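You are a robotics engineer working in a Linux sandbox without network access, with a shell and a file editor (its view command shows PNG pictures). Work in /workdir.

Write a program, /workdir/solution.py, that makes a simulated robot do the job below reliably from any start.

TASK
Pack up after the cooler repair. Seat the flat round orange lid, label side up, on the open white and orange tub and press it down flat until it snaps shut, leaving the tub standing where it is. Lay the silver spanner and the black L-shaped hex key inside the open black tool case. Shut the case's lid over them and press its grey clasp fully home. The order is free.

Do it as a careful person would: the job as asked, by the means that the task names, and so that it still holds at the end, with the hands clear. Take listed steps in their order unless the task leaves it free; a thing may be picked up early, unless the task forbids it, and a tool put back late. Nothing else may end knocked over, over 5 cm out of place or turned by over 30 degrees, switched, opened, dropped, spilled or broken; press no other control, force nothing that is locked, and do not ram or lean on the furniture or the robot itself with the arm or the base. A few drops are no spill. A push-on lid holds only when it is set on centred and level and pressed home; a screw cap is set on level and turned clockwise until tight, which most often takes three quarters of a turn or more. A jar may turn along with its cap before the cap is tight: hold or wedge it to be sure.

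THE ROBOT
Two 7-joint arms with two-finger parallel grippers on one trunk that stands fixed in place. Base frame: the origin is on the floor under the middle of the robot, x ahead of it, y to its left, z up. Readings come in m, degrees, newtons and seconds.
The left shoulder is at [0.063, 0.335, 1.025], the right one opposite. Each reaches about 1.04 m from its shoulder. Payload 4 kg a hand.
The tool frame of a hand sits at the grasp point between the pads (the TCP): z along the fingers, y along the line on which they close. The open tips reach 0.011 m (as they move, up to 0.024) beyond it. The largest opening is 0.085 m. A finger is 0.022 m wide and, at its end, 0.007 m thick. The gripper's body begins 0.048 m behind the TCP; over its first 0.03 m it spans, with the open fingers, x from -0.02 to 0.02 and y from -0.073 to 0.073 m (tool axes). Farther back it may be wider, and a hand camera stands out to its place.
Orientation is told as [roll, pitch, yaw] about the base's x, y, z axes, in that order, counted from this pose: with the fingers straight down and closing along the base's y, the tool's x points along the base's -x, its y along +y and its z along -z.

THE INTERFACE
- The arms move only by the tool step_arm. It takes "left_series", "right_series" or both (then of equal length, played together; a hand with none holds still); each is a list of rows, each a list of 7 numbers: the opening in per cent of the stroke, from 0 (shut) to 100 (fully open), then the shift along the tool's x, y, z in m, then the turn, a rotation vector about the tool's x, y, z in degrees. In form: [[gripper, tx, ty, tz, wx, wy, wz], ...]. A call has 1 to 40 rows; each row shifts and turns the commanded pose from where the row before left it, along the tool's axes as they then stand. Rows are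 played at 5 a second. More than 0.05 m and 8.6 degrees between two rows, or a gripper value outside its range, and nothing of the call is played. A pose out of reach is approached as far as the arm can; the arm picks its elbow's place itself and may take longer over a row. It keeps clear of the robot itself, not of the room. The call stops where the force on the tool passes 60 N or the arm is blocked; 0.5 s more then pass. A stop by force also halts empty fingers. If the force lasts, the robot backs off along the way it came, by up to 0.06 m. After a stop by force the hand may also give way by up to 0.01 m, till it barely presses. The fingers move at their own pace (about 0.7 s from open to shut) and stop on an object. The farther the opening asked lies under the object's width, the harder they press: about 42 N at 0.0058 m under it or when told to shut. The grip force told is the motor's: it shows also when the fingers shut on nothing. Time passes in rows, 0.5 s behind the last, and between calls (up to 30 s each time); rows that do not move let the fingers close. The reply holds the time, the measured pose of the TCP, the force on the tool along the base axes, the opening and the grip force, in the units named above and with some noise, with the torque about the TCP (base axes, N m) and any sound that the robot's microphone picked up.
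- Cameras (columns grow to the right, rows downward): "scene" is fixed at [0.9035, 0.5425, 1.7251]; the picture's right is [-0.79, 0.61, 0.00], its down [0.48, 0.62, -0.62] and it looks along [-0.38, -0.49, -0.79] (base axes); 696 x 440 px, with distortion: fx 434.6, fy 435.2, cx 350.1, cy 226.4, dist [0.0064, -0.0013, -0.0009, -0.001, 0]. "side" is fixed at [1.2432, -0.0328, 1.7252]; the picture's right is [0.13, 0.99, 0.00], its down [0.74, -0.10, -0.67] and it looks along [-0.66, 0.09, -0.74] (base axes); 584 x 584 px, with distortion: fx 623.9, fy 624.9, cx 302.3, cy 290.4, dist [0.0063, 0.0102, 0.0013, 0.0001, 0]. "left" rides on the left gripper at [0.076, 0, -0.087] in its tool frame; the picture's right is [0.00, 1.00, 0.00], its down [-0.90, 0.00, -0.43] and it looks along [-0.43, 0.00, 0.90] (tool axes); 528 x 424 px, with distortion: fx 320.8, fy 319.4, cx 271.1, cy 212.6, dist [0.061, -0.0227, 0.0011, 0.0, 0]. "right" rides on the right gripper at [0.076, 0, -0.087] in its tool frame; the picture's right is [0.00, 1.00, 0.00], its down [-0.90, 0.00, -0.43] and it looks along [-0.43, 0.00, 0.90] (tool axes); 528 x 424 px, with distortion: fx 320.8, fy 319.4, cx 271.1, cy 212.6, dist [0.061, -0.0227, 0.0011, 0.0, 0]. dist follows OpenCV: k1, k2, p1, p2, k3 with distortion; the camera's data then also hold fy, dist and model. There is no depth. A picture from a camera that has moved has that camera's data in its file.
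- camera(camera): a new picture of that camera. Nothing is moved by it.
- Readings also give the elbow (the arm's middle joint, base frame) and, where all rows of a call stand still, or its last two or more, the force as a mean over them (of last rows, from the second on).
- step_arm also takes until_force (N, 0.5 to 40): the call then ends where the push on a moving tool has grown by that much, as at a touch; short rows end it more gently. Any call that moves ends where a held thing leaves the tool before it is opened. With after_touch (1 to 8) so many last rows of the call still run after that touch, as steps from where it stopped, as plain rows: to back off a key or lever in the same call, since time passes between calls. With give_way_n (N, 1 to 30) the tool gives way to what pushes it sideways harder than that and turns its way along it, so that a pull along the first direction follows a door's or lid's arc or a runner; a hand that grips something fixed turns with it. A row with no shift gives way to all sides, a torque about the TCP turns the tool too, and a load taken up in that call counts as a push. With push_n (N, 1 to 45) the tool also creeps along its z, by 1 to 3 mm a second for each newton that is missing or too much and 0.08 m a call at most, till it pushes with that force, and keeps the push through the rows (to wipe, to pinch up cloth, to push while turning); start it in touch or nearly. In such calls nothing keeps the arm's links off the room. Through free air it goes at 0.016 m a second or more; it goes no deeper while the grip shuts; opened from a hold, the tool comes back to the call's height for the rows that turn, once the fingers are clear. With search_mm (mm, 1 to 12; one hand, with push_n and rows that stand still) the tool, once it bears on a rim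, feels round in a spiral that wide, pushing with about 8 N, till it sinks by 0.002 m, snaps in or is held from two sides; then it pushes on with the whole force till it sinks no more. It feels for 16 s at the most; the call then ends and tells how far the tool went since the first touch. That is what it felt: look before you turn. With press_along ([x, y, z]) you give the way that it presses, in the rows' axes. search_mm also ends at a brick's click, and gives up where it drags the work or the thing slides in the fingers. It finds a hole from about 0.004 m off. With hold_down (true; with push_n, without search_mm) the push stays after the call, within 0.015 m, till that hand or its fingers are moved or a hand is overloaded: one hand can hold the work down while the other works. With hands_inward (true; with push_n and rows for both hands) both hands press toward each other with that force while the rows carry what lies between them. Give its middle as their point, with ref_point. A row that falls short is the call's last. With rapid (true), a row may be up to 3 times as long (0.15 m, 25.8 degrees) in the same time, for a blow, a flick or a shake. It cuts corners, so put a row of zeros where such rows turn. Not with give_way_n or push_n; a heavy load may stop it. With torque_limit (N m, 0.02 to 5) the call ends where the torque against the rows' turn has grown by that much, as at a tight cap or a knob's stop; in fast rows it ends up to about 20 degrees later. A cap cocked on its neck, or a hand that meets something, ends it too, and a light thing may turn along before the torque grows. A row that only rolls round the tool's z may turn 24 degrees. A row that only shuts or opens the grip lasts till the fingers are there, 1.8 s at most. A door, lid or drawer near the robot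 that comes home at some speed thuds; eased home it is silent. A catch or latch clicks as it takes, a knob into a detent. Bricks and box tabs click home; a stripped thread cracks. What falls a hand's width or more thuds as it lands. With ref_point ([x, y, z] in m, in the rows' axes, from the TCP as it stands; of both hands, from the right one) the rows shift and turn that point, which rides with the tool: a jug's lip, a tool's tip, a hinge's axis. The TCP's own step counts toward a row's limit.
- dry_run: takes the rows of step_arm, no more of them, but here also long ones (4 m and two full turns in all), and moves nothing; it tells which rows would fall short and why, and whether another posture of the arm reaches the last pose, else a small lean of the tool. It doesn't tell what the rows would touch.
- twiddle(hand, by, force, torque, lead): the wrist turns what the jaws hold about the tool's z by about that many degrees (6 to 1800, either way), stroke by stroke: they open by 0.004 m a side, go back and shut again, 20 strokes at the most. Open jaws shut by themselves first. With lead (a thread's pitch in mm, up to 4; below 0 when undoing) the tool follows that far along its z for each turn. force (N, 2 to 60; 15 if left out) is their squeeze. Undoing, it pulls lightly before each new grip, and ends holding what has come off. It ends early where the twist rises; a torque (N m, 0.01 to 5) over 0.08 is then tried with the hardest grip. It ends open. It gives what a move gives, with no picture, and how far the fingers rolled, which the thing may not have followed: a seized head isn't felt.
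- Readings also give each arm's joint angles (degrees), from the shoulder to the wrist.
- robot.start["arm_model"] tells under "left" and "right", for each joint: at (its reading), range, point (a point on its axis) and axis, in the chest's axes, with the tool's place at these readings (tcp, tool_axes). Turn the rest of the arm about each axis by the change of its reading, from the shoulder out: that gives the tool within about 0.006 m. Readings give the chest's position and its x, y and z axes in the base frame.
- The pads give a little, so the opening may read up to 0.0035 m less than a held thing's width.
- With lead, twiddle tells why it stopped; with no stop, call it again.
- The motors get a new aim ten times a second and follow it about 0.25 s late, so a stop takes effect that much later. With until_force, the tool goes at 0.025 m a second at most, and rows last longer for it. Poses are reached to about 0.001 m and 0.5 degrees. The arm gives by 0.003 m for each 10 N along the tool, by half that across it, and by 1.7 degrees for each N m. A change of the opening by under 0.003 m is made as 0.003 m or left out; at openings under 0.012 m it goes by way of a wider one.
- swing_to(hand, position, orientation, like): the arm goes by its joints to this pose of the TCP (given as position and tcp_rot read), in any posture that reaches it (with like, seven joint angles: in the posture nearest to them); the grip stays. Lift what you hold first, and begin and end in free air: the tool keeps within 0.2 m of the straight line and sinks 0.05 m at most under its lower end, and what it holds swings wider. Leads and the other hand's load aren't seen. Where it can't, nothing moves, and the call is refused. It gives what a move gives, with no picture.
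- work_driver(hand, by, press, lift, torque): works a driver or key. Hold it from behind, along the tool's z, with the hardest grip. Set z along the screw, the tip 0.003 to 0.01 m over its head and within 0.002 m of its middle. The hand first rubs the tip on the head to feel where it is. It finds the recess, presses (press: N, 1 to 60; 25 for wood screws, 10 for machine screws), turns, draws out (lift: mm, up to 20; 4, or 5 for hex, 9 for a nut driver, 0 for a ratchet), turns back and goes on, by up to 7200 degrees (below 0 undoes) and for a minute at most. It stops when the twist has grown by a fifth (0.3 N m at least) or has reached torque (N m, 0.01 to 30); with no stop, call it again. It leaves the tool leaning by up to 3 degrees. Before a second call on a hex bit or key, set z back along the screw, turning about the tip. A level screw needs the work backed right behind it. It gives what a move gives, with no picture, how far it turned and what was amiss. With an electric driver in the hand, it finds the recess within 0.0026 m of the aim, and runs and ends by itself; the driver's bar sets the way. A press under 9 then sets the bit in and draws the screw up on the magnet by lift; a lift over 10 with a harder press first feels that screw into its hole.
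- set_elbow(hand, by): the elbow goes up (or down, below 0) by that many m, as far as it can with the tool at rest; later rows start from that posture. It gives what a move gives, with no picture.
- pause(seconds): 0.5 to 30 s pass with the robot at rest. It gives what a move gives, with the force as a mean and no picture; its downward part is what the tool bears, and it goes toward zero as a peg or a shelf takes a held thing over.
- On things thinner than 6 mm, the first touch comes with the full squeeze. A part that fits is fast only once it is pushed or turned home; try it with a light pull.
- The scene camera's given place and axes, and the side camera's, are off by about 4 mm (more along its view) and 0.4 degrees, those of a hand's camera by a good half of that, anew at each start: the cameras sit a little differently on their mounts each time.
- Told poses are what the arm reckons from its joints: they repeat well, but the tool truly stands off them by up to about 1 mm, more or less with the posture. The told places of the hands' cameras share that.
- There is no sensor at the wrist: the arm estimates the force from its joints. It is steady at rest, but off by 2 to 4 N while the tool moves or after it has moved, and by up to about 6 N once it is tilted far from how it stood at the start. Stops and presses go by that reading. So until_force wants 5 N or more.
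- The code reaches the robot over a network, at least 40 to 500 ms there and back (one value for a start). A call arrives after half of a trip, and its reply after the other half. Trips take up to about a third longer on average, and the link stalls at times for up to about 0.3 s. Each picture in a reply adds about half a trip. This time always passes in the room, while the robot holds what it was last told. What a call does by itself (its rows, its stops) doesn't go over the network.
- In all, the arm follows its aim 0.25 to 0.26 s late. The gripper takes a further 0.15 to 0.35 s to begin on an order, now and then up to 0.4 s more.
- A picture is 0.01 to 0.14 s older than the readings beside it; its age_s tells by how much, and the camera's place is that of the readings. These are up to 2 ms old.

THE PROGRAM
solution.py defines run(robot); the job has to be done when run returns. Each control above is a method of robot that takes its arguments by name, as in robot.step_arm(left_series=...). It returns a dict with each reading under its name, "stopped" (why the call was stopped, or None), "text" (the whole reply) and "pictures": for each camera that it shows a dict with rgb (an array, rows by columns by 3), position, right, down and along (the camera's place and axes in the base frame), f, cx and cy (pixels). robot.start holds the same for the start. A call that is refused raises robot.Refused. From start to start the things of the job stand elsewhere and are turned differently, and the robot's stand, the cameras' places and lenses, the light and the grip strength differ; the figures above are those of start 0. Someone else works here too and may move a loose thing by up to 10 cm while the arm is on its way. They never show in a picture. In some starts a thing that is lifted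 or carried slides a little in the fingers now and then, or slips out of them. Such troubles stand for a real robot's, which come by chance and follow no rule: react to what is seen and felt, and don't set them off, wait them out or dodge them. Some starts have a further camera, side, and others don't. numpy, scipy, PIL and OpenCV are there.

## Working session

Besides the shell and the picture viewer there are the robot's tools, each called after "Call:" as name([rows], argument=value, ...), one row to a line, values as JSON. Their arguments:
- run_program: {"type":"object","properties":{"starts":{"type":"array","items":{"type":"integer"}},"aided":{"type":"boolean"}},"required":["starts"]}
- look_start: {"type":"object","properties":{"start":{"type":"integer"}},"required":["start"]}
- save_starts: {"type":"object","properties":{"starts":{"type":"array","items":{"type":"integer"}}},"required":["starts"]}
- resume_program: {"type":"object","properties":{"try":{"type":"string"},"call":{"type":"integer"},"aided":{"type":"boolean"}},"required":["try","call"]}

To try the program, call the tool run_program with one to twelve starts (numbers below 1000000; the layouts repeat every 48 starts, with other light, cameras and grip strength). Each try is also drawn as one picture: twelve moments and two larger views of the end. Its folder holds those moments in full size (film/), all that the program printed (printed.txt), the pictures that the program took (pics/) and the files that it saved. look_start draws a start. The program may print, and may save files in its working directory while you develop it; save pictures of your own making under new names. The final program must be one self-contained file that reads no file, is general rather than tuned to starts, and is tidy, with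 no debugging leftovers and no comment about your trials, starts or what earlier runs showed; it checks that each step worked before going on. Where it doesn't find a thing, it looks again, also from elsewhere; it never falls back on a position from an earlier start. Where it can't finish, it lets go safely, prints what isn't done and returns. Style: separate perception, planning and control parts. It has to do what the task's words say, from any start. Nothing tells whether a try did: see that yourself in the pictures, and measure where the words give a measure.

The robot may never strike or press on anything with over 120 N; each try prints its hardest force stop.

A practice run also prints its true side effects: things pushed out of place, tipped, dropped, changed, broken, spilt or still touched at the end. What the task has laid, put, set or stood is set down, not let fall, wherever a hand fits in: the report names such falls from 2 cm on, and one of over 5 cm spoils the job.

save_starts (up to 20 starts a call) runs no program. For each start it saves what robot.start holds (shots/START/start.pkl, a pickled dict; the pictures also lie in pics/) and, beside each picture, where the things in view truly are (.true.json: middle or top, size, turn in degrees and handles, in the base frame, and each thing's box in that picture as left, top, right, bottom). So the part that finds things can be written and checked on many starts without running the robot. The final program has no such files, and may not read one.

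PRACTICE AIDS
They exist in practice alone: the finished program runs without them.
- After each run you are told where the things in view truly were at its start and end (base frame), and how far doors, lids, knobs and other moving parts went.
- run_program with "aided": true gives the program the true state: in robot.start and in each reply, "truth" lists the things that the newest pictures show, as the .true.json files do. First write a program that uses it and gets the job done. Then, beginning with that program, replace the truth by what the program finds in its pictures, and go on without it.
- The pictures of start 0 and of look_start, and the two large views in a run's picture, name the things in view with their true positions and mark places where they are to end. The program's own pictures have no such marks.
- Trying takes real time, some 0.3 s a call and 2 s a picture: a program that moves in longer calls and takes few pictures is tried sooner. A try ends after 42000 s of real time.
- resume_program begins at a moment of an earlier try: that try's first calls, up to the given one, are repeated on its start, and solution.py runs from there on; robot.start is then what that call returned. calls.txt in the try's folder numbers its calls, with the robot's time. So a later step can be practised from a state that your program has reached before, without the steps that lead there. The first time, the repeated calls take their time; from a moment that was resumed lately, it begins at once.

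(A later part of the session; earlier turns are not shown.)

```bash
cd /workdir && sed -n 290,432p src/p3*.py
```

```text
            if path[-1] == 1:
                option.route = [q for i, j in zip(path, path[1:]) for q in self.short_swings(arm, nodes[i], nodes[j])]
                return True
            for j in set(range(len(nodes))) - done:
                heapq.heappush(queue, (length + 0.3 + np.linalg.norm(nodes[j] - nodes[path[-1]]), path + [j]))
        return False

    def short_swings(self, arm, a, b):
        """The swing from a to b, cut into pieces in each of which the tool keeps near a straight line."""
        places = np.array([arm.forward(q)[0].p for q in np.linspace(a, b, 7)])
        astray = np.linalg.norm(places - np.linspace(places[0], places[-1], 7), axis=1).max()
        if astray < 0.1 and places[:, 2].min() > min(places[0, 2], places[-1, 2]) - 0.025:
            return [b]
        return self.short_swings(arm, a, (a + b) / 2) + self.short_swings(arm, (a + b) / 2, b)


# ---------------------------------------------------------------- ways to look and to press

CAMERA_AIM = 15     # what lies this far from the fingers' direction shows above their tips
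FINGER_HALF_WIDTH, FINGER_END = 0.011, 0.007


def survey_pose(y, x=0.44):
    """High over the bench's front, with the camera looking down and ahead."""
    return Pose(np.array([x, y, 1.35]), tool_axes(leaning(43, 0), heading(0)))


def parking_options(hand):
    """Out of the other arm's way, with a view of this side of the bench."""
    ys = (0.36, 0.46, 0.58) if hand == "left" else (-0.38, -0.48, -0.6)
    return [Option(i, hand, [survey_pose(y)], STROKE) for i, y in enumerate(ys)]


def viewing_options(planner, target, hands=HANDS, avoid=()):
    """Poses from which a hand's camera has a free sight of the target, away from the eyes in avoid."""
    for hand in hands:
        outward = yaw_of(target - planner.arms[hand].shoulder)
        other_arm = planner.other_arm(hand)
        for far, tilt, swivel in itertools.product((0.4, 0.5, 0.62, 0.74), (5, 18, 32, 44, 54), (0, -35, 35, -70, 70)):
            sight = leaning(tilt, outward + swivel)
            eye = target - far * sight
            line = np.linspace(target - 0.12 * sight, eye, 10)
            if planner.room(np.column_stack([line, np.linspace(0.05, 0.02, 10)])[None], other_arm) < -0.01:
                continue
            across = np.cross(UP, heading(outward + swivel))
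            R = tool_axes(turn(across, -CAMERA_AIM) @ sight, heading(outward + swivel) + UP)
            seen_before = sum(np.linalg.norm(eye - old) < 0.15 for old in avoid)
            yield Option(tilt / 50 + abs(swivel) / 300 + far + seen_before, hand,
                         [Pose(eye - R @ CAMERA_PLACE, R)], STROKE)


def tip_on(point, R, opening=0.0):
    """The pose in which the lowest part of the finger tips is on the point."""
    half = np.array([FINGER_HALF_WIDTH, opening / 2 + FINGER_END])
    lowest = -half * np.clip(R[2, :2] / 0.15, -1, 1)
    tips = point - R[:, :2] @ lowest
    tips[2] = point[2] + np.abs(R[2, :2]) @ half
    return Pose(tips - tip_reach(opening) * R[:, 2], R)


def backed_off(pose, far):
    return shifted(pose, -far * pose.R[:, 2])


def fingertip_axes(planner, hand, point, leans, swivels):
    """(cost, axes) for shut fingers that come down on a point: upright and unturned costs least."""
    outward = yaw_of(point - planner.arms[hand].shoulder)
    for lean in leans:
        for swivel, spin in itertools.product(swivels if lean else (0,), (0, -60, 60, -110, 110)):
            R = tool_axes(leaning(lean, outward + swivel), heading(outward + swivel)) @ yawed(spin)
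            yield lean / 50 + abs(swivel) / 400 + abs(spin) / 300, R


def stroke_options(planner, points, touches, hands=HANDS):
    """Shut finger tips come down on the first point and go on through the others."""
    for hand in hands:
        for cost, R in fingertip_axes(planner, hand, points[0], (0, 12, 22, 31, 38), (0, -30, 30)):
            poses = [tip_on(point, R) for point in points]
            yield Option(cost, hand, [backed_off(poses[0], 0.12), *poses, shifted(poses[-1], 0.03 * UP),
                                      backed_off(poses[-1], 0.1)], touches=touches)


# ---------------------------------------------------------------- ways to stow a tool

def tool_opening(kind):
    return kind.grip_width + 0.019


def tool_grip_pose(tool, lean, side):
    R = tool_axes(leaning(lean, tool.yaw), side * tool.axes[:, 0])
    return tip_on(tool.origin + UP * tool.level, R, tool.kind.grip_width)


def tool_grip_options(tool):
    """A flat tool is held by the whole ends of upright fingers, or by their corners: not in between."""
    touches = ("bench", "case") if tool.level else ("bench",)
    for hand, lean, side in itertools.product(HANDS, (0, -22, 22, -28, 28, -35, 35), (1, -1)):
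        grip = tool_grip_pose(tool, lean, side)
        hover = backed_off(grip, 0.11)
        yield Option(abs(lean) / 40, hand, [hover, grip, shifted(grip, 0.03 * UP), hover],
                     tool_opening(tool.kind), touches, lean=lean, side=side)


def tool_load(tool, grip):
    """Balls for the held tool, in the hand's axes."""
    centres = (tool.outline() + UP * (tool.level + 0.003) - grip.p) @ grip.R
    return np.column_stack([centres, np.full(len(centres), 0.011)])


def tool_place_options(planner, hand, tool, grip, places, rise, costs_of):
    """Ways to lay the gripped tool flat on one of the places, which lie higher by rise than it did."""
    load = tool_load(tool, grip)
    for spin in range(0, 360, 15):
        R = yawed(spin) @ grip.R
        poses = [Pose(p, R) for p in places + yawed(spin) @ (grip.p - tool.origin) + rise * UP]
        stretch = planner.arms[hand].stretch(poses)
        outlines = places[:, None] + (tool.outline() - tool.origin) @ yawed(spin).T
        costs = costs_of(outlines, tool.yaw + spin) + 15 * np.maximum(stretch - 0.68, 0)
        costs[stretch > planner.LONGEST] = np.inf
        for i in np.argsort(costs)[:5]:
            if np.isfinite(costs[i]):
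                low = shifted(poses[i], 0.04 * UP)
                yield Option(costs[i], hand, [backed_off(low, 0.09), low, poses[i]], tool_opening(tool.kind),
                             ("bench", "case", "case handle", "clasp"), load=load, laid=tool.put(places[i], spin))


def room_between(outlines, tools):
    """How far each outline is from the nearest of these tools."""
    taken = np.vstack([tool.outline() for tool in tools] + [np.zeros(3)])
    return np.linalg.norm(outlines[:, :, None] - taken, axis=-1).min((1, 2))


def stowing_options(planner, scene, hand, tool, grip):
    """Places on the case's floor, clear of its walls and of the tool that lies there."""
    case, stowed = scene.case, scene.stowed.values()
    spots = np.array(list(itertools.product(np.linspace(-0.06, 0.06, 9), np.linspace(-0.09, 0.09, 13), [0])))

    def costs_of(outlines, _):
        to_walls, to_tools = case.room_inside(outlines), room_between(outlines, stowed)
        costs = (30 * np.maximum(0.04 - to_walls, 0) + 20 * np.maximum(0.055 - to_tools, 0)
                 + 6 * np.maximum(0.02 - spots[:, 0], 0)
                 + (0 if stowed else 4 * np.maximum(0.045 - np.abs(spots[:, 1]), 0)))
        return np.where((to_walls < 0.018) | (to_tools < 0.032), np.inf, costs)
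```

```bash
cd /workdir && sed -n 1,400p src/p4*.py
```

```text
# ================================================================ control

class Setback(Exception):
    """A step did not go as planned. It may be tried again after a new look."""


class Unseen(Setback):
    """A thing that is needed is not in the pictures."""


def planned(plan, purpose):
    if plan is None:
        raise Setback(f"no way to {purpose}")
    return plan


def seen(thing, name):
    if thing is None:
        raise Unseen(f"the {name} is not seen")
    return thing


class Body:
    """The robot's arms, grippers and cameras, with the last readings and each hand's aim."""
    FAST, BRISK, SLOW, CREEPING = 0.035, 0.018, 0.008, 0.003    # metres a row

    def __init__(self, robot):
        self.robot, self.readings, self.sounds = robot, robot.start, []
        self.arms = {hand: Arm(robot.start, hand) for hand in HANDS}
        self.aims = {hand: self.pose(hand) for hand in HANDS}
        self.openings = dict.fromkeys(HANDS, STROKE)
        self.fixed_cameras = [name for name in robot.start["pictures"] if name not in HANDS]
        self.mounts = defaultdict(lambda: Mount(np.zeros(3), 0.55))     # as told, until a picture shows better
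        for camera, picture in robot.start["pictures"].items():
            self.learn_mount(camera, picture)

    def pose(self, hand):
        turned = Rotation.from_euler("xyz", self.readings[hand + "_tcp_rot"], degrees=True)
        return Pose(np.array(self.readings[hand + "_position"]), turned.as_matrix() @ FINGERS_DOWN)

    def posture(self, hand):
        return np.radians(self.readings[hand + "_joint angles"])

    def width(self, hand):
        return self.readings[hand + "_grip_width"]

    def force(self, hand):
        return np.array(self.readings[hand + "_wrist_force"])

    def is_at(self, hand, goal, slack=0.004):
        pose = self.pose(hand)
        return np.linalg.norm(goal.p - pose.p) < slack and np.linalg.norm(turn_between(pose.R, goal.R)) < 500 * slack

    def learn_mount(self, camera, picture):
        if camera in HANDS and self.width(camera) > STROKE - 0.001 and self.mounts[camera].quality < 0.75:
            self.mounts[camera] = max(self.mounts[camera], find_mount(picture), key=lambda mount: mount.quality)

    def view(self, camera):
        picture = self.call("camera", camera=camera)["pictures"][camera]
        self.learn_mount(camera, picture)
        balls = [carried(hand_balls(self.width(hand)), [self.pose(hand)])[0] for hand in HANDS]
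        balls += [self.arms[hand].link_balls(self.posture(hand)) for hand in HANDS]
        return View(picture, np.vstack(balls), self.mounts[camera].shift)

    def call(self, control, **arguments):
        try:
            return getattr(self.robot, control)(**arguments)
        except self.robot.Refused as refusal:
            raise Setback(f"{control} was refused: {refusal}") from None

    def note(self, reply):
        self.readings = reply
        self.sounds += re.findall(r"heard: (\w+)", reply["text"])

    def series(self, hand, way):
        """Rows that lead through these poses with the hand's present opening."""
        grip = 100 * self.openings[hand] / STROKE
        return [[float(x) for x in (grip, *(b.p - a.p) @ a.R, *turn_between(a.R, b.R))] for a, b in zip(way, way[1:])]

    def play(self, hand, way, **how):
        """Plays the way's rows, and tells whether they ran to their end."""
        rows = self.series(hand, way)
        for first in range(0, len(rows), 40):
            self.note(self.call("step_arm", **{hand + "_series": rows[first:first + 40]}, **how))
            if self.readings["stopped"]:
                self.aims[hand] = self.pose(hand)
                return False
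        self.aims[hand] = way[-1]
        return True

    def can_follow(self, hand, poses):
        """Asks the robot whether the arm reaches all along this way from where it stands."""
        rows = self.series(hand, traced([self.aims[hand], *poses], 0.15, 30))
        return "fall short" not in self.call("dry_run", **{hand + "_series": rows[:40]})["text"]

    def follow(self, hand, poses, pace, **how):
        """Goes through the poses, and tells whether nothing stopped the hand."""
        return self.play(hand, traced([self.aims[hand], *poses], pace, min(8.0, 300 * pace)), **how)

    def move(self, hand, poses, pace=FAST):
        """A move through free air, which has to arrive."""
        for slack in (0.002, 0.005):
            if not self.follow(hand, poses, pace):
                raise Setback(f"the {hand} hand was stopped: {self.readings['stopped']}")
            if self.is_at(hand, poses[-1], slack):
                return
            self.aims[hand], poses, pace = self.pose(hand), poses[-1:], self.SLOW
        raise Setback(f"the {hand} hand fell short")

    def feel(self, hand, goal, force=6):
        """Goes gently toward the goal, and tells whether it touched something on the way."""
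        return not self.follow(hand, [goal], self.CREEPING, until_force=force)

    def press(self, hand, direction, force, rows=6, **how):
        """Presses on the spot, and tells whether the arm could keep the force up."""
        along = (direction @ self.pose(hand).R).tolist()
        kept = self.play(hand, [self.aims[hand]] * (rows + 1), push_n=force, press_along=along, **how)
        self.aims[hand] = self.pose(hand)
        return kept

    def ease_off(self, hand, shift):
        """Leaves a thing that the hand has pressed on, without sliding along it."""
        self.follow(hand, [shifted(self.aims[hand], shift)], self.SLOW)
        self.aims[hand] = self.pose(hand)

    def grip(self, hand, opening):
        if opening != self.openings[hand]:
            self.openings[hand] = opening
            self.play(hand, [self.aims[hand]] * 3)

    def swing(self, hand, goal, like):
        orientation = Rotation.from_matrix(goal.R @ FINGERS_DOWN).as_euler("xyz", degrees=True)
        self.note(self.call("swing_to", hand=hand, position=goal.p.tolist(), orientation=orientation.tolist(),
                            like=np.degrees(like).tolist()))
        if self.readings["stopped"]:
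            self.aims[hand] = self.pose(hand)
            raise Setback(f"the {hand} arm was stopped: {self.readings['stopped']}")
        self.aims[hand] = goal

    def travel(self, plan):
        """Goes to the plan's first pose by the plan's route."""
        hand, goal = plan.hand, plan.poses[0]
        if plan.load is None:
            self.grip(hand, STROKE)
        if plan.route is None:
            self.move(hand, [goal], self.FAST if plan.load is None else self.BRISK)
        else:
            for q in plan.route[:-1]:
                self.swing(hand, self.arms[hand].forward(q)[0], q)
            self.swing(hand, goal, plan.route[-1])


class Station:
    """The robot at the bench: it looks, keeps the scene up to date, and takes its hands to places."""
    VIEWPOINTS = ([("left", 0.44, 0.0)],
                  [("left", 0.58, 0.15), ("left", 0.36, 0.55), ("right", 0.58, -0.15), ("right", 0.4, -0.62)])

    def __init__(self, robot):
        self.body, self.scene = Body(robot), Scene()
        self.at_work = {}   # for each hand, the plan to whose start it went last
        self.failed = []    # plans that ended in a setback; others are preferred

    def planner(self):
        return Planner(self.body.arms, self.scene, {hand: self.body.posture(hand) for hand in HANDS}, self.failed)

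    def go(self, plan):
        """Takes the hand to the plan's start, in a posture from which it can carry the plan out."""
        body, hand = self.body, plan.hand
        self.at_work.pop(hand, None)
        if plan.route is None and not body.can_follow(hand, plan.poses):
            planner = self.planner()
            planner.find_route(plan, planner.other_arm(hand))
        try:
            planned(plan if plan.route or body.can_follow(hand, plan.poses[:1]) else None, f"turn the {hand} arm")
            body.travel(plan)
        except Setback:
            self.failed.append(plan)
            raise
        if len(plan.poses) > 1:
            self.at_work[hand] = plan
        return plan

    def go_by(self, options, purpose):
        return self.go(planned(self.planner().best(options), purpose))

    def park(self, *hands):
        for hand in hands or sorted(HANDS, key=lambda hand: (-self.body.pose(hand).p[2].round(2), hand == "left")):
            options = parking_options(hand)
            if not self.body.is_at(hand, options[0].poses[0], 0.01):
                self.go_by(options, f"draw the {hand} arm back")

    def withdraw(self):
        """After a setback: the hands let go and leave by the way they came."""
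        body = self.body
        for hand, plan in list(self.at_work.items()):
            self.failed.append(plan)
            with contextlib.suppress(Setback):
                if not body.is_at(hand, plan.poses[0], 0.02):
                    if body.width(hand) > body.openings[hand] + 0.002:
                        body.grip(hand, min(body.width(hand) + 0.015, STROKE))
                    body.ease_off(hand, -0.035 * body.pose(hand).R[:, 2])
                    body.move(hand, plan.poses[:1], body.BRISK)
        self.at_work.clear()

    @contextlib.contextmanager
    def forgiving(self, is_done):
        """A setback that comes when the step's aim is met only makes the hands withdraw."""
        try:
            yield
        except Setback:
            if not is_done():
                raise
            self.withdraw()

    def glance(self):
        """Looks over the bench from where the hands are parked."""
        self.park()
        self.take_in([self.body.view(hand) for hand in HANDS])

    def survey(self, thorough=False):
        """Looks over the bench from more places."""
        body, scene = self.body, self.scene
        self.park()
        views = [body.view(hand) for hand in HANDS]
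        for hand, x, y in self.VIEWPOINTS[0] + self.VIEWPOINTS[1] * thorough:
            self.park(other_hand(hand))
            plan = self.planner().best([Option(0, hand, [survey_pose(y, x)], STROKE)])
            if plan:
                views.append(body.view(self.go(plan).hand))
        self.park()
        if thorough:
            views += [body.view(camera) for camera in body.fixed_cameras]
        scene.bench = seen(scene.bench or find_bench(views), "bench")
        scene.cooler = scene.cooler or find_cooler(views, scene.bench)
        self.take_in(views)
        scene.clutter = find_clutter(views, scene.bench, scene.standing())

    def take_in(self, views):
        scene = self.scene
        others = scene.standing(but=("case", "clasp", "tub", "lid"))
        case = find_case(views, scene.bench, others, scene.case) or find_case(views, scene.bench, others)
        if case:
            scene.move_case(case)
        scene.case_in_sight = case is not None
        scene.lid = find_lid(views, scene)
        if not scene.lid_is_on_tub():
            scene.tub = find_tub(views, scene)
        elif scene.tub is None or level_gap(scene.tub, scene.lid) > 0.03:
            scene.tub = on_bench(*scene.lid[:2], TUB_HEIGHT)
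        known = scene.standing()
        scene.clutter = [block for block in scene.clutter if all(thing.distance(block.centre) > 0.02 for thing in known)]
        tools = [find_tool(views, kind, scene) for kind in TOOLS if kind not in scene.stowed]
        scene.tools = {tool.kind: tool for tool in tools if tool}

    def case(self):
        return seen(self.scene.case if self.scene.case_in_sight else None, "case")

    def check_case(self, hand):
        """Measures the case anew with this hand's camera, and tells how far off it was."""
        scene, before = self.scene, self.scene.case
        case = find_case([self.body.view(hand)], scene.bench, scene.standing(but=("case", "clasp")), before, True)
        if case is None:
            raise Setback("the case is not seen from close by")
        scene.move_case(case)
        return case.moved_from(before)

    def confirm_case(self, hand):
        """The last look before the hand goes to the case."""
        if self.check_case(hand) > 0.02:
            raise Setback("the case is not where it was")
        self.scene.case_handled = True

    def look_into_case(self, kind):
        """The tool, if it lies in the case."""
        plan = self.go_by(viewing_options(self.planner(), self.case().at(0.02, 0, 0)), "look into the case")
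        tool = find_tool([self.body.view(plan.hand)], kind, self.scene, self.scene.case.origin, in_case=True)
        self.park(plan.hand)
        return tool


# ---------------------------------------------------------------- the tools

def holds(body, hand, width):
    return max(width - 0.004, 0.003) < body.width(hand) < width + 0.004


def pick_tool(station, tool, plan):
    """Takes the tool up, and gives it as it lay and the pose in which it was gripped."""
    body, hand, kind = station.body, station.go(plan).hand, tool.kind
    found = find_tool([body.view(hand)], kind, station.scene, tool.origin, in_case=tool.level > 0)
    if found and kind is SPANNER:
        found = found.put(found.origin, tool.yaw + wrapped(found.yaw - tool.yaw, 180) - found.yaw)
    if found is None or found.moved_from(tool) > 0.02:
        raise Setback(f"the {kind.name} is not where it was")
    grip = tool_grip_pose(found, plan.lean, plan.side)
    body.grip(hand, plan.opening)
    body.move(hand, [backed_off(grip, 0.02)], body.BRISK)
    if body.feel(hand, grip, 8) and not body.is_at(hand, grip, 0.002):
        raise Setback(f"the fingers met something over the {kind.name}")
    body.follow(hand, [shifted(grip, -0.004 * UP)], body.CREEPING)     # or the fingers ride up as they shut
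    body.grip(hand, 0)
    body.move(hand, [shifted(grip, 0.03 * UP)], body.SLOW)
    if not holds(body, hand, kind.grip_width):
        raise Setback(f"the {kind.name} is not in the fingers")
    body.move(hand, [backed_off(grip, 0.11)], body.BRISK)
    return found, grip


def lay_tool(body, plan, kind):
    hand, (hover, low, down) = plan.hand, plan.poses
    body.move(hand, [low, shifted(down, 0.02 * UP)], body.BRISK)
    if not holds(body, hand, kind.grip_width):
        raise Setback(f"the {kind.name} has slipped out")
    if body.feel(hand, down, 8) and not body.is_at(hand, down, 0.012):
        body.move(hand, [low, hover], body.BRISK)
        raise Setback(f"the {kind.name} met something on its way down")
    body.grip(hand, plan.opening)
    body.move(hand, [low, hover], body.BRISK)


def transfer_tool(station, tool, plan, placing):
    """Picks the tool up and lays it down by one of placing's options; if that fails, on the bench."""
    body, hand, kind = station.body, plan.hand, tool.kind
    tool, grip = pick_tool(station, tool, plan)

    def go_to_place(options):
        return station.go_by(options(station.planner(), station.scene, hand, tool, grip), f"lay the {kind.name} down")

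    try:
        place = go_to_place(placing)
        if placing is stowing_options and station.check_case(hand) > 0.012:
            place = go_to_place(placing)
            station.confirm_case(hand)
        lay_tool(body, place, kind)
    except Setback:
        if holds(body, hand, kind.grip_width):
            lay_tool(body, go_to_place(relay_options), kind)
        raise
    return place.laid


def rake_tool(station, tool):
    body = station.body
    plan = station.go_by(raking_options(station.planner(), station.scene, tool), f"reach the {tool.kind.name}")
    hand, (_, above, down, drawn, *away) = plan.hand, plan.poses
    found = find_tool([body.view(hand)], tool.kind, station.scene, tool.origin)
    if found is None or level_gap(found.origin, tool.origin) > 0.008:
        raise Setback(f"the {tool.kind.name} is not where it was")
    body.grip(hand, plan.opening)
    body.move(hand, [above], body.BRISK)
    body.feel(hand, down)
    body.follow(hand, [drawn], body.SLOW, until_force=12)
    body.move(hand, away, body.BRISK)


def stow_tool(station, kind):
    """Lays the tool in the case, or else brings it to where that can be done; tells whether it is in."""
    body, scene, case = station.body, station.scene, station.case()
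    tool = seen(scene.tools.get(kind) or station.look_into_case(kind), kind.name)
    plan = plan_tool_transfer(station.planner(), scene, tool, stowing_options)
    if plan:
        laid = transfer_tool(station, tool, plan, stowing_options)
        body.grip(plan.hand, STROKE)
        tool = find_tool([body.view(plan.hand)], kind, scene, laid.origin, in_case=True)
        print("in case:", kind.name, tool and (tool.origin - laid.origin).round(3))
        scene.stowed[kind] = tool or laid
    elif tool.level:
        scene.stowed[kind] = tool
    else:
        plan = plan_tool_transfer(station.planner(), scene, tool, relay_options)
        if plan:
            transfer_tool(station, tool, plan, relay_options)
        else:
            rake_tool(station, tool)
    return kind in scene.stowed


# ---------------------------------------------------------------- the case

def shut_case(station):
    """Takes the lid's edge loosely between the fingers and eases it down."""
    body, scene = station.body, station.scene
    plan = station.go_by(lowering_options(scene.case), "reach the case's lid")
    hand, (_, astride, *arc, sliding_off, away) = plan.hand, plan.poses
    station.confirm_case(hand)
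    body.grip(hand, plan.opening)
    body.move(hand, [backed_off(astride, 0.035)], body.BRISK)
    if body.feel(hand, astride, 8):
        raise Setback("the fingers met the case's lid")
    body.move(hand, arc, 0.006)
    body.move(hand, [sliding_off], body.CREEPING)
    body.move(hand, [away], body.BRISK)
    scene.case.opening = 0


def come_down_on(body, hand, pose, name, slack=0.005):
    """The finger tips feel for a top, which they should find in this pose."""
    body.move(hand, [shifted(pose, 0.016 * UP)], body.BRISK)
```

```bash
cd /workdir && sed -n 400,700p src/p4*.py; cat src/p5*.py
```

```text
    body.move(hand, [shifted(pose, 0.016 * UP)], body.BRISK)
    body.feel(hand, shifted(pose, -0.01 * UP))
    if abs(body.pose(hand).p[2] - pose.p[2]) > slack:
        raise Setback(f"the {name} is not felt where it should be")


def draw_along(body, hand, shift, depth):
    """The finger tips bear on what they touch, by aiming this deep into it, and slide it."""
    bearing = shifted(body.pose(hand), -depth * UP)
    drawn = shifted(bearing, shift + 0.003 * unit(shift))   # the arm lags under the drag
    body.follow(hand, [bearing, drawn], 0.006)
    return drawn


def drag_case(station, shift):
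    body, scene = station.body, station.scene
    plan = station.go_by(case_drag_options(station.planner(), station.case(), shift), "slide the case")
    hand, down = plan.hand, plan.poses[2]
    station.confirm_case(hand)
    body.grip(hand, plan.opening)
    come_down_on(body, hand, down, "shut case", 0.007)
    draw_along(body, hand, shift, 0.012)
    scene.move_case(Case(*(scene.case.origin + shift)[:2], scene.case.yaw, 0))
    scene.case_handled = True
    body.ease_off(hand, 0.04 * UP)
    body.move(hand, plan.poses[-1:], body.BRISK)


def hold_case(station, pinch):
    """The other hand bears on the shut lid, so that the case stays put when its clasp is pressed."""
    body = station.body
    plan = station.go(planned(plan_holding(station.planner(), pinch, station.scene.case), "hold the case"))
    body.grip(plan.hand, 0)
    come_down_on(body, plan.hand, plan.poses[-1], "shut case")
    station.scene.case_handled = True
    for force in (38, 30, 24):      # as hard as the arm can in this posture
        body.press(plan.hand, -UP, force - 12)
        if body.press(plan.hand, -UP, force, hold_down=True):
            return plan
    raise Setback("the case cannot be held down")


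def raise_flap(body, case, pinch):
    """Pinches the flap lightly and swings it up, unless it stands up already."""
    hand = pinch.hand
    above, beside, *arc = clasp_lift(case, pinch.lean, pinch.side)
    body.grip(hand, PINCH_OPENING)
    body.move(hand, [above], body.BRISK)
    if body.feel(hand, beside, 8):
        raise Setback("the fingers met something over the clasp")
    body.grip(hand, Case.FLAP_WIDTH - 0.0025)
    if body.width(hand) > Case.FLAP_WIDTH + 0.004:
        raise Setback("the fingers hold something wider than the clasp")
    if body.width(hand) > Case.FLAP_WIDTH - 0.002:
        body.follow(hand, arc, 0.002)
    body.grip(hand, PINCH_OPENING)


def press_clasp(body, case, pinch):
    """Presses ever harder on the raised flap, until it clicks or the case slides off."""
    hand, ahead = pinch.hand, case.axes[:, 0]
    before = clasp_push(case, pinch.lean, pinch.side)
    body.move(hand, [shifted(before, 0.006 * ahead)], body.SLOW)
    body.grip(hand, 0)
    body.feel(hand, shifted(before, -0.04 * ahead), 8)
    if pinch.lean < 0:      # the tips' edge bears on the flap: higher up it has more leverage
        body.ease_off(hand, 0.006 * ahead)
        higher = shifted(body.aims[hand], (before.p[2] + 0.009 - body.aims[hand].p[2]) * UP)
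        body.move(hand, [higher], body.SLOW)
        body.feel(hand, shifted(higher, -0.015 * ahead), 8)
    for force in (13, 19, 25, 31, 38, 45):
        if "click" in body.sounds or (before.p - body.pose(hand).p) @ ahead > 0.06:
            break
        body.press(hand, unit(-ahead - 0.25 * UP), force)
    print("clasp force", force)
    body.ease_off(hand, 0.04 * unit(ahead + 0.25 * UP))
    body.move(hand, pinch.poses[:1], body.BRISK)


def close_clasp(station):
    """Does the next thing toward a clasped case, and tells whether the clasp has clicked home."""
    body, scene = station.body, station.scene
    if station.case().opening > 0:
        shut_case(station)
        return False
    shift = planned(plan_case_shift(station.planner(), scene), "reach the clasp")
    if shift.any():
        drag_case(station, shift)
        return False
    pinch = station.go(planned(plan_clasping(station.planner(), scene.case), "reach the clasp"))
    station.confirm_case(pinch.hand)
    hold = hold_case(station, pinch)
    station.confirm_case(pinch.hand)
    body.sounds.clear()
    with station.forgiving(lambda: "click" in body.sounds):
        raise_flap(body, scene.case, pinch)
        press_clasp(body, scene.case, pinch)
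        body.ease_off(hold.hand, 0.05 * UP)
        body.move(hold.hand, hold.poses[:1], body.BRISK)
    if "click" not in body.sounds:
        raise Setback("the clasp did not click")
    return True


def put_case_back(station):
    """Slides the case back if the robot has moved it, and tells whether it was seen in its place."""
    shift = station.scene.case_home - station.case().origin
    if np.linalg.norm(shift) < 0.02:
        return True
    drag_case(station, shift)
    return False


# ---------------------------------------------------------------- the orange lid

def slide_lid(station):
    """Draws the lid with a finger tip until its rim juts over the bench's edge."""
    body, scene = station.body, station.scene
    goal = planned(plan_lid_slide(station.planner(), scene), "take the lid")
    plan = station.go_by(stroke_options(station.planner(), [scene.lid, goal], ("lid", "bench")), "slide the lid")
    hand, R = plan.hand, plan.poses[0].R
    for _ in range(4):
        view = body.view(hand)
        lid = find_lid([view], scene, [LID_HEIGHT], scene.lid)
        if lid is None or level_gap(lid, scene.lid) > 0.025:
            raise Setback("the lid is not where it was")
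        scene.lid, scene.bench = lid, find_bench_edge(view, scene.bench, goal)
        if abs(scene.bench.depth(lid) - OVER_EDGE) < 0.005 and level_gap(lid, goal) < 0.02:
            return station.park(hand)
        goal = goal - (scene.bench.depth(goal) - OVER_EDGE) * scene.bench.axes[:, 0]
        body.grip(hand, 0)
        come_down_on(body, hand, tip_on(lid, R), "lid")
        drawn = draw_along(body, hand, goal - lid, 0.003)
        body.move(hand, [shifted(drawn, 0.02 * UP), backed_off(drawn, 0.12)], body.BRISK)
        body.grip(hand, STROKE)
        scene.lid = goal
    raise Setback("the lid does not follow the finger")


def take_lid(station):
    """Takes the jutting lid by its rim; gives the plan, and the lid's place in the hand's axes."""
    body, scene = station.body, station.scene
    plan = station.go(planned(plan_lid_grip(station.planner(), scene.bench, scene.lid, scene.tub), "take the lid"))
    hand, (_, grip, *lifted) = plan.hand, plan.poses
    body.grip(hand, plan.opening)
    if body.feel(hand, grip, 8):
        raise Setback("the fingers met something at the lid")
    body.grip(hand, 0)
    if not holds(body, hand, LID_HEIGHT):
        raise Setback("the lid is not in the fingers")
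    body.move(hand, lifted, body.SLOW)
    in_hand, scene.lid = (scene.lid - grip.p) @ grip.R, None
    return plan, in_hand


def see_held_lid(station, hand, in_hand, view):
    """The lid's place in the hand's axes as this picture shows it, or None."""
    pose = station.body.pose(hand)
    expected = pose.p + pose.R @ in_hand
    lid = find_lid([view], station.scene, [expected[2] - BENCH], expected)
    return None if lid is None else (lid - pose.p) @ pose.R


def bring_lid(station, hand, in_hand):
    """Brings the lid beside the tub, where the other hand's camera sees both; gives them and the picture."""
    body, scene, watcher = station.body, station.scene, other_hand(hand)
    R, eyes = body.aims[hand].R, []
    for _ in range(4):
        plan = station.go_by(lid_place_options(hand, scene.tub, in_hand, R), "bring the lid to the tub")
        station.go(planned(plan_watching(station.planner(), plan, scene.tub, eyes), "watch the lid"))
        view = body.view(watcher)
        held, tub = see_held_lid(station, hand, in_hand, view), find_tub([view], scene)
        if held is None or tub is None:
            eyes.append(view.eye)
        elif level_gap(tub, scene.tub) < 0.02:
            return held, tub, view
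        else:
            in_hand, scene.tub = held, tub
        station.park(watcher)
    raise Setback("lid and tub are not seen side by side")


def lower_lid(station, hand, in_hand):
    """Lowers the lid onto the tub's rim, watched all the way; gives the tub and the poses that follow."""
    body = station.body
    in_hand, tub, first_view = bring_lid(station, hand, in_hand)
    R = body.aims[hand].R
    body.move(hand, lid_place_poses(tub, in_hand, R)[1:2], body.SLOW)
    held = see_held_lid(station, hand, in_hand, body.view(other_hand(hand)))
    in_hand = in_hand if held is None else held
    hover, above, laid, *rest = lid_place_poses(tub, in_hand, R)
    body.move(hand, [above], body.SLOW)
    body.feel(hand, laid, 8)
    hiding = [lid_block(pose.p + R @ in_hand) for pose in (hover, laid)]
    tub_stands = looks_unchanged(first_view, body.view(other_hand(hand)), tub_block(tub), hiding)
    if not (tub_stands and holds(body, hand, LID_HEIGHT)):
        body.move(hand, [above, shifted(hover, 0.02 * UP)], body.SLOW)
        raise Setback("the lid has slipped out" if tub_stands else "the tub is not where it was")
    return tub, rest


def return_lid(station, taking, in_hand):
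    """Lays the held lid back on the bench's edge."""
    hand, way_back = taking.hand, taking.poses[:0:-1]
    station.park(other_hand(hand))
    station.go_by([Option(0, hand, way_back, LID_OPENING, ("bench",), load=lid_load(in_hand))], "put the lid back")
    station.body.move(hand, way_back[1:], station.body.SLOW)
    station.at_work[hand] = taking


def lay_lid(station):
    """Carries the lid to the tub, lays it on the rim and pushes it on into its seat."""
    body, scene = station.body, station.scene
    taking, in_hand = take_lid(station)
    hand = taking.hand
    try:
        tub, (clear, before, pushed, away) = lower_lid(station, hand, in_hand)
    except Setback:
        if holds(body, hand, LID_HEIGHT):
            return_lid(station, taking, in_hand)
        raise
    body.grip(hand, LID_OPENING)
    body.move(hand, [clear], body.SLOW)
    body.grip(hand, 0)
    body.move(hand, [before], body.SLOW)
    body.follow(hand, [pushed], 0.002, until_force=10)
    body.move(hand, [before, away], body.SLOW)
    lid = seen(find_lid([body.view(other_hand(hand))], scene, [LID_ON_TUB], tub), "lid")
    print("lid off", (lid - tub).round(4))
    if level_gap(lid, tub) > 0.03:
        raise Setback("the lid is not on the tub")
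    scene.lid = scene.tub + lid - tub
    station.park(other_hand(hand), hand)


def press_lid(station):
    """A finger tip draws the loose lid to the tub's middle, if it is not there, and presses it until it snaps."""
    body, scene = station.body, station.scene
    to_middle = (scene.tub - scene.lid) * (1, 1, 0)
    plan = station.go_by(stroke_options(station.planner(), [scene.lid], ("lid", "tub")), "press the lid")
    hand, R = plan.hand, plan.poses[0].R
    lid = find_lid([body.view(hand)], scene, [LID_ON_TUB], scene.lid)
    if lid is None or level_gap(lid, scene.lid) > 0.02:
        raise Setback("the tub is not where it was")
    body.sounds.clear()
    with station.forgiving(lambda: "snap" in body.sounds):
        body.grip(hand, 0)
        come_down_on(body, hand, tip_on(lid + to_middle, R), "lid", 0.008)
        if np.linalg.norm(to_middle) > 0.003:
            draw_along(body, hand, to_middle, 0.003)
        for force in (15, 22, 28, 33, 39, 45):
            if not body.press(hand, -UP, force) or "snap" in body.sounds:
                break
        print("pressed", force, body.sounds)
        body.ease_off(hand, 0.04 * UP)
        body.move(hand, plan.poses[-2:], body.BRISK)
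    if "snap" not in body.sounds:
        raise Setback("the lid did not snap")


def seal_tub(station):
    """Puts the lid on the tub, if it is not there, and snaps it shut."""
    seen(station.scene.lid, "lid")
    seen(station.scene.tub, "tub")
    if not station.scene.lid_is_on_tub():
        slide_lid(station)
        lay_lid(station)
    press_lid(station)
    return True


# ================================================================ the job

TRIES, ROUNDS = 7, 2


def carry_out(station, step):
    """Repeats a step, each time after a new look, until it tells that it is done."""
    search = station.scene.bench is None
    for tried in range(TRIES):
        try:
            if search:
                station.survey(thorough=tried > 0)
            else:
                station.glance()
            search = False
            if step(station):
                return True
        except Setback as setback:
            print(f"setback: {setback}")
            search = search or isinstance(setback, Unseen)
            station.withdraw()
    return False


Step = namedtuple("Step", "action needs if_undone")

STOW_SPANNER = Step(lambda station: stow_tool(station, SPANNER), (), "the spanner is not in the case")
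STOW_HEX_KEY = Step(lambda station: stow_tool(station, HEX_KEY), (), "the hex key is not in the case")
CLOSE_CASE = Step(close_clasp, (STOW_SPANNER, STOW_HEX_KEY), "the case is not shut and clasped")
SEAL_TUB = Step(seal_tub, (), "the lid is not snapped onto the tub")


def run(robot):
    station = Station(robot)
    undone, case_in_place = [STOW_SPANNER, STOW_HEX_KEY, CLOSE_CASE, SEAL_TUB], True
    for step in undone * ROUNDS:
        if step in undone and not any(needed in undone for needed in step.needs):
            if carry_out(station, step.action):
                undone.remove(step)
            if step is CLOSE_CASE:
                case_in_place = carry_out(station, put_case_back)
    with contextlib.suppress(Setback):
        station.park()
    faults = [step.if_undone for step in undone] + ["the case is not back in its place"] * (not case_in_place)
    print("not done: " + "; ".join(faults) if faults else "done")
```

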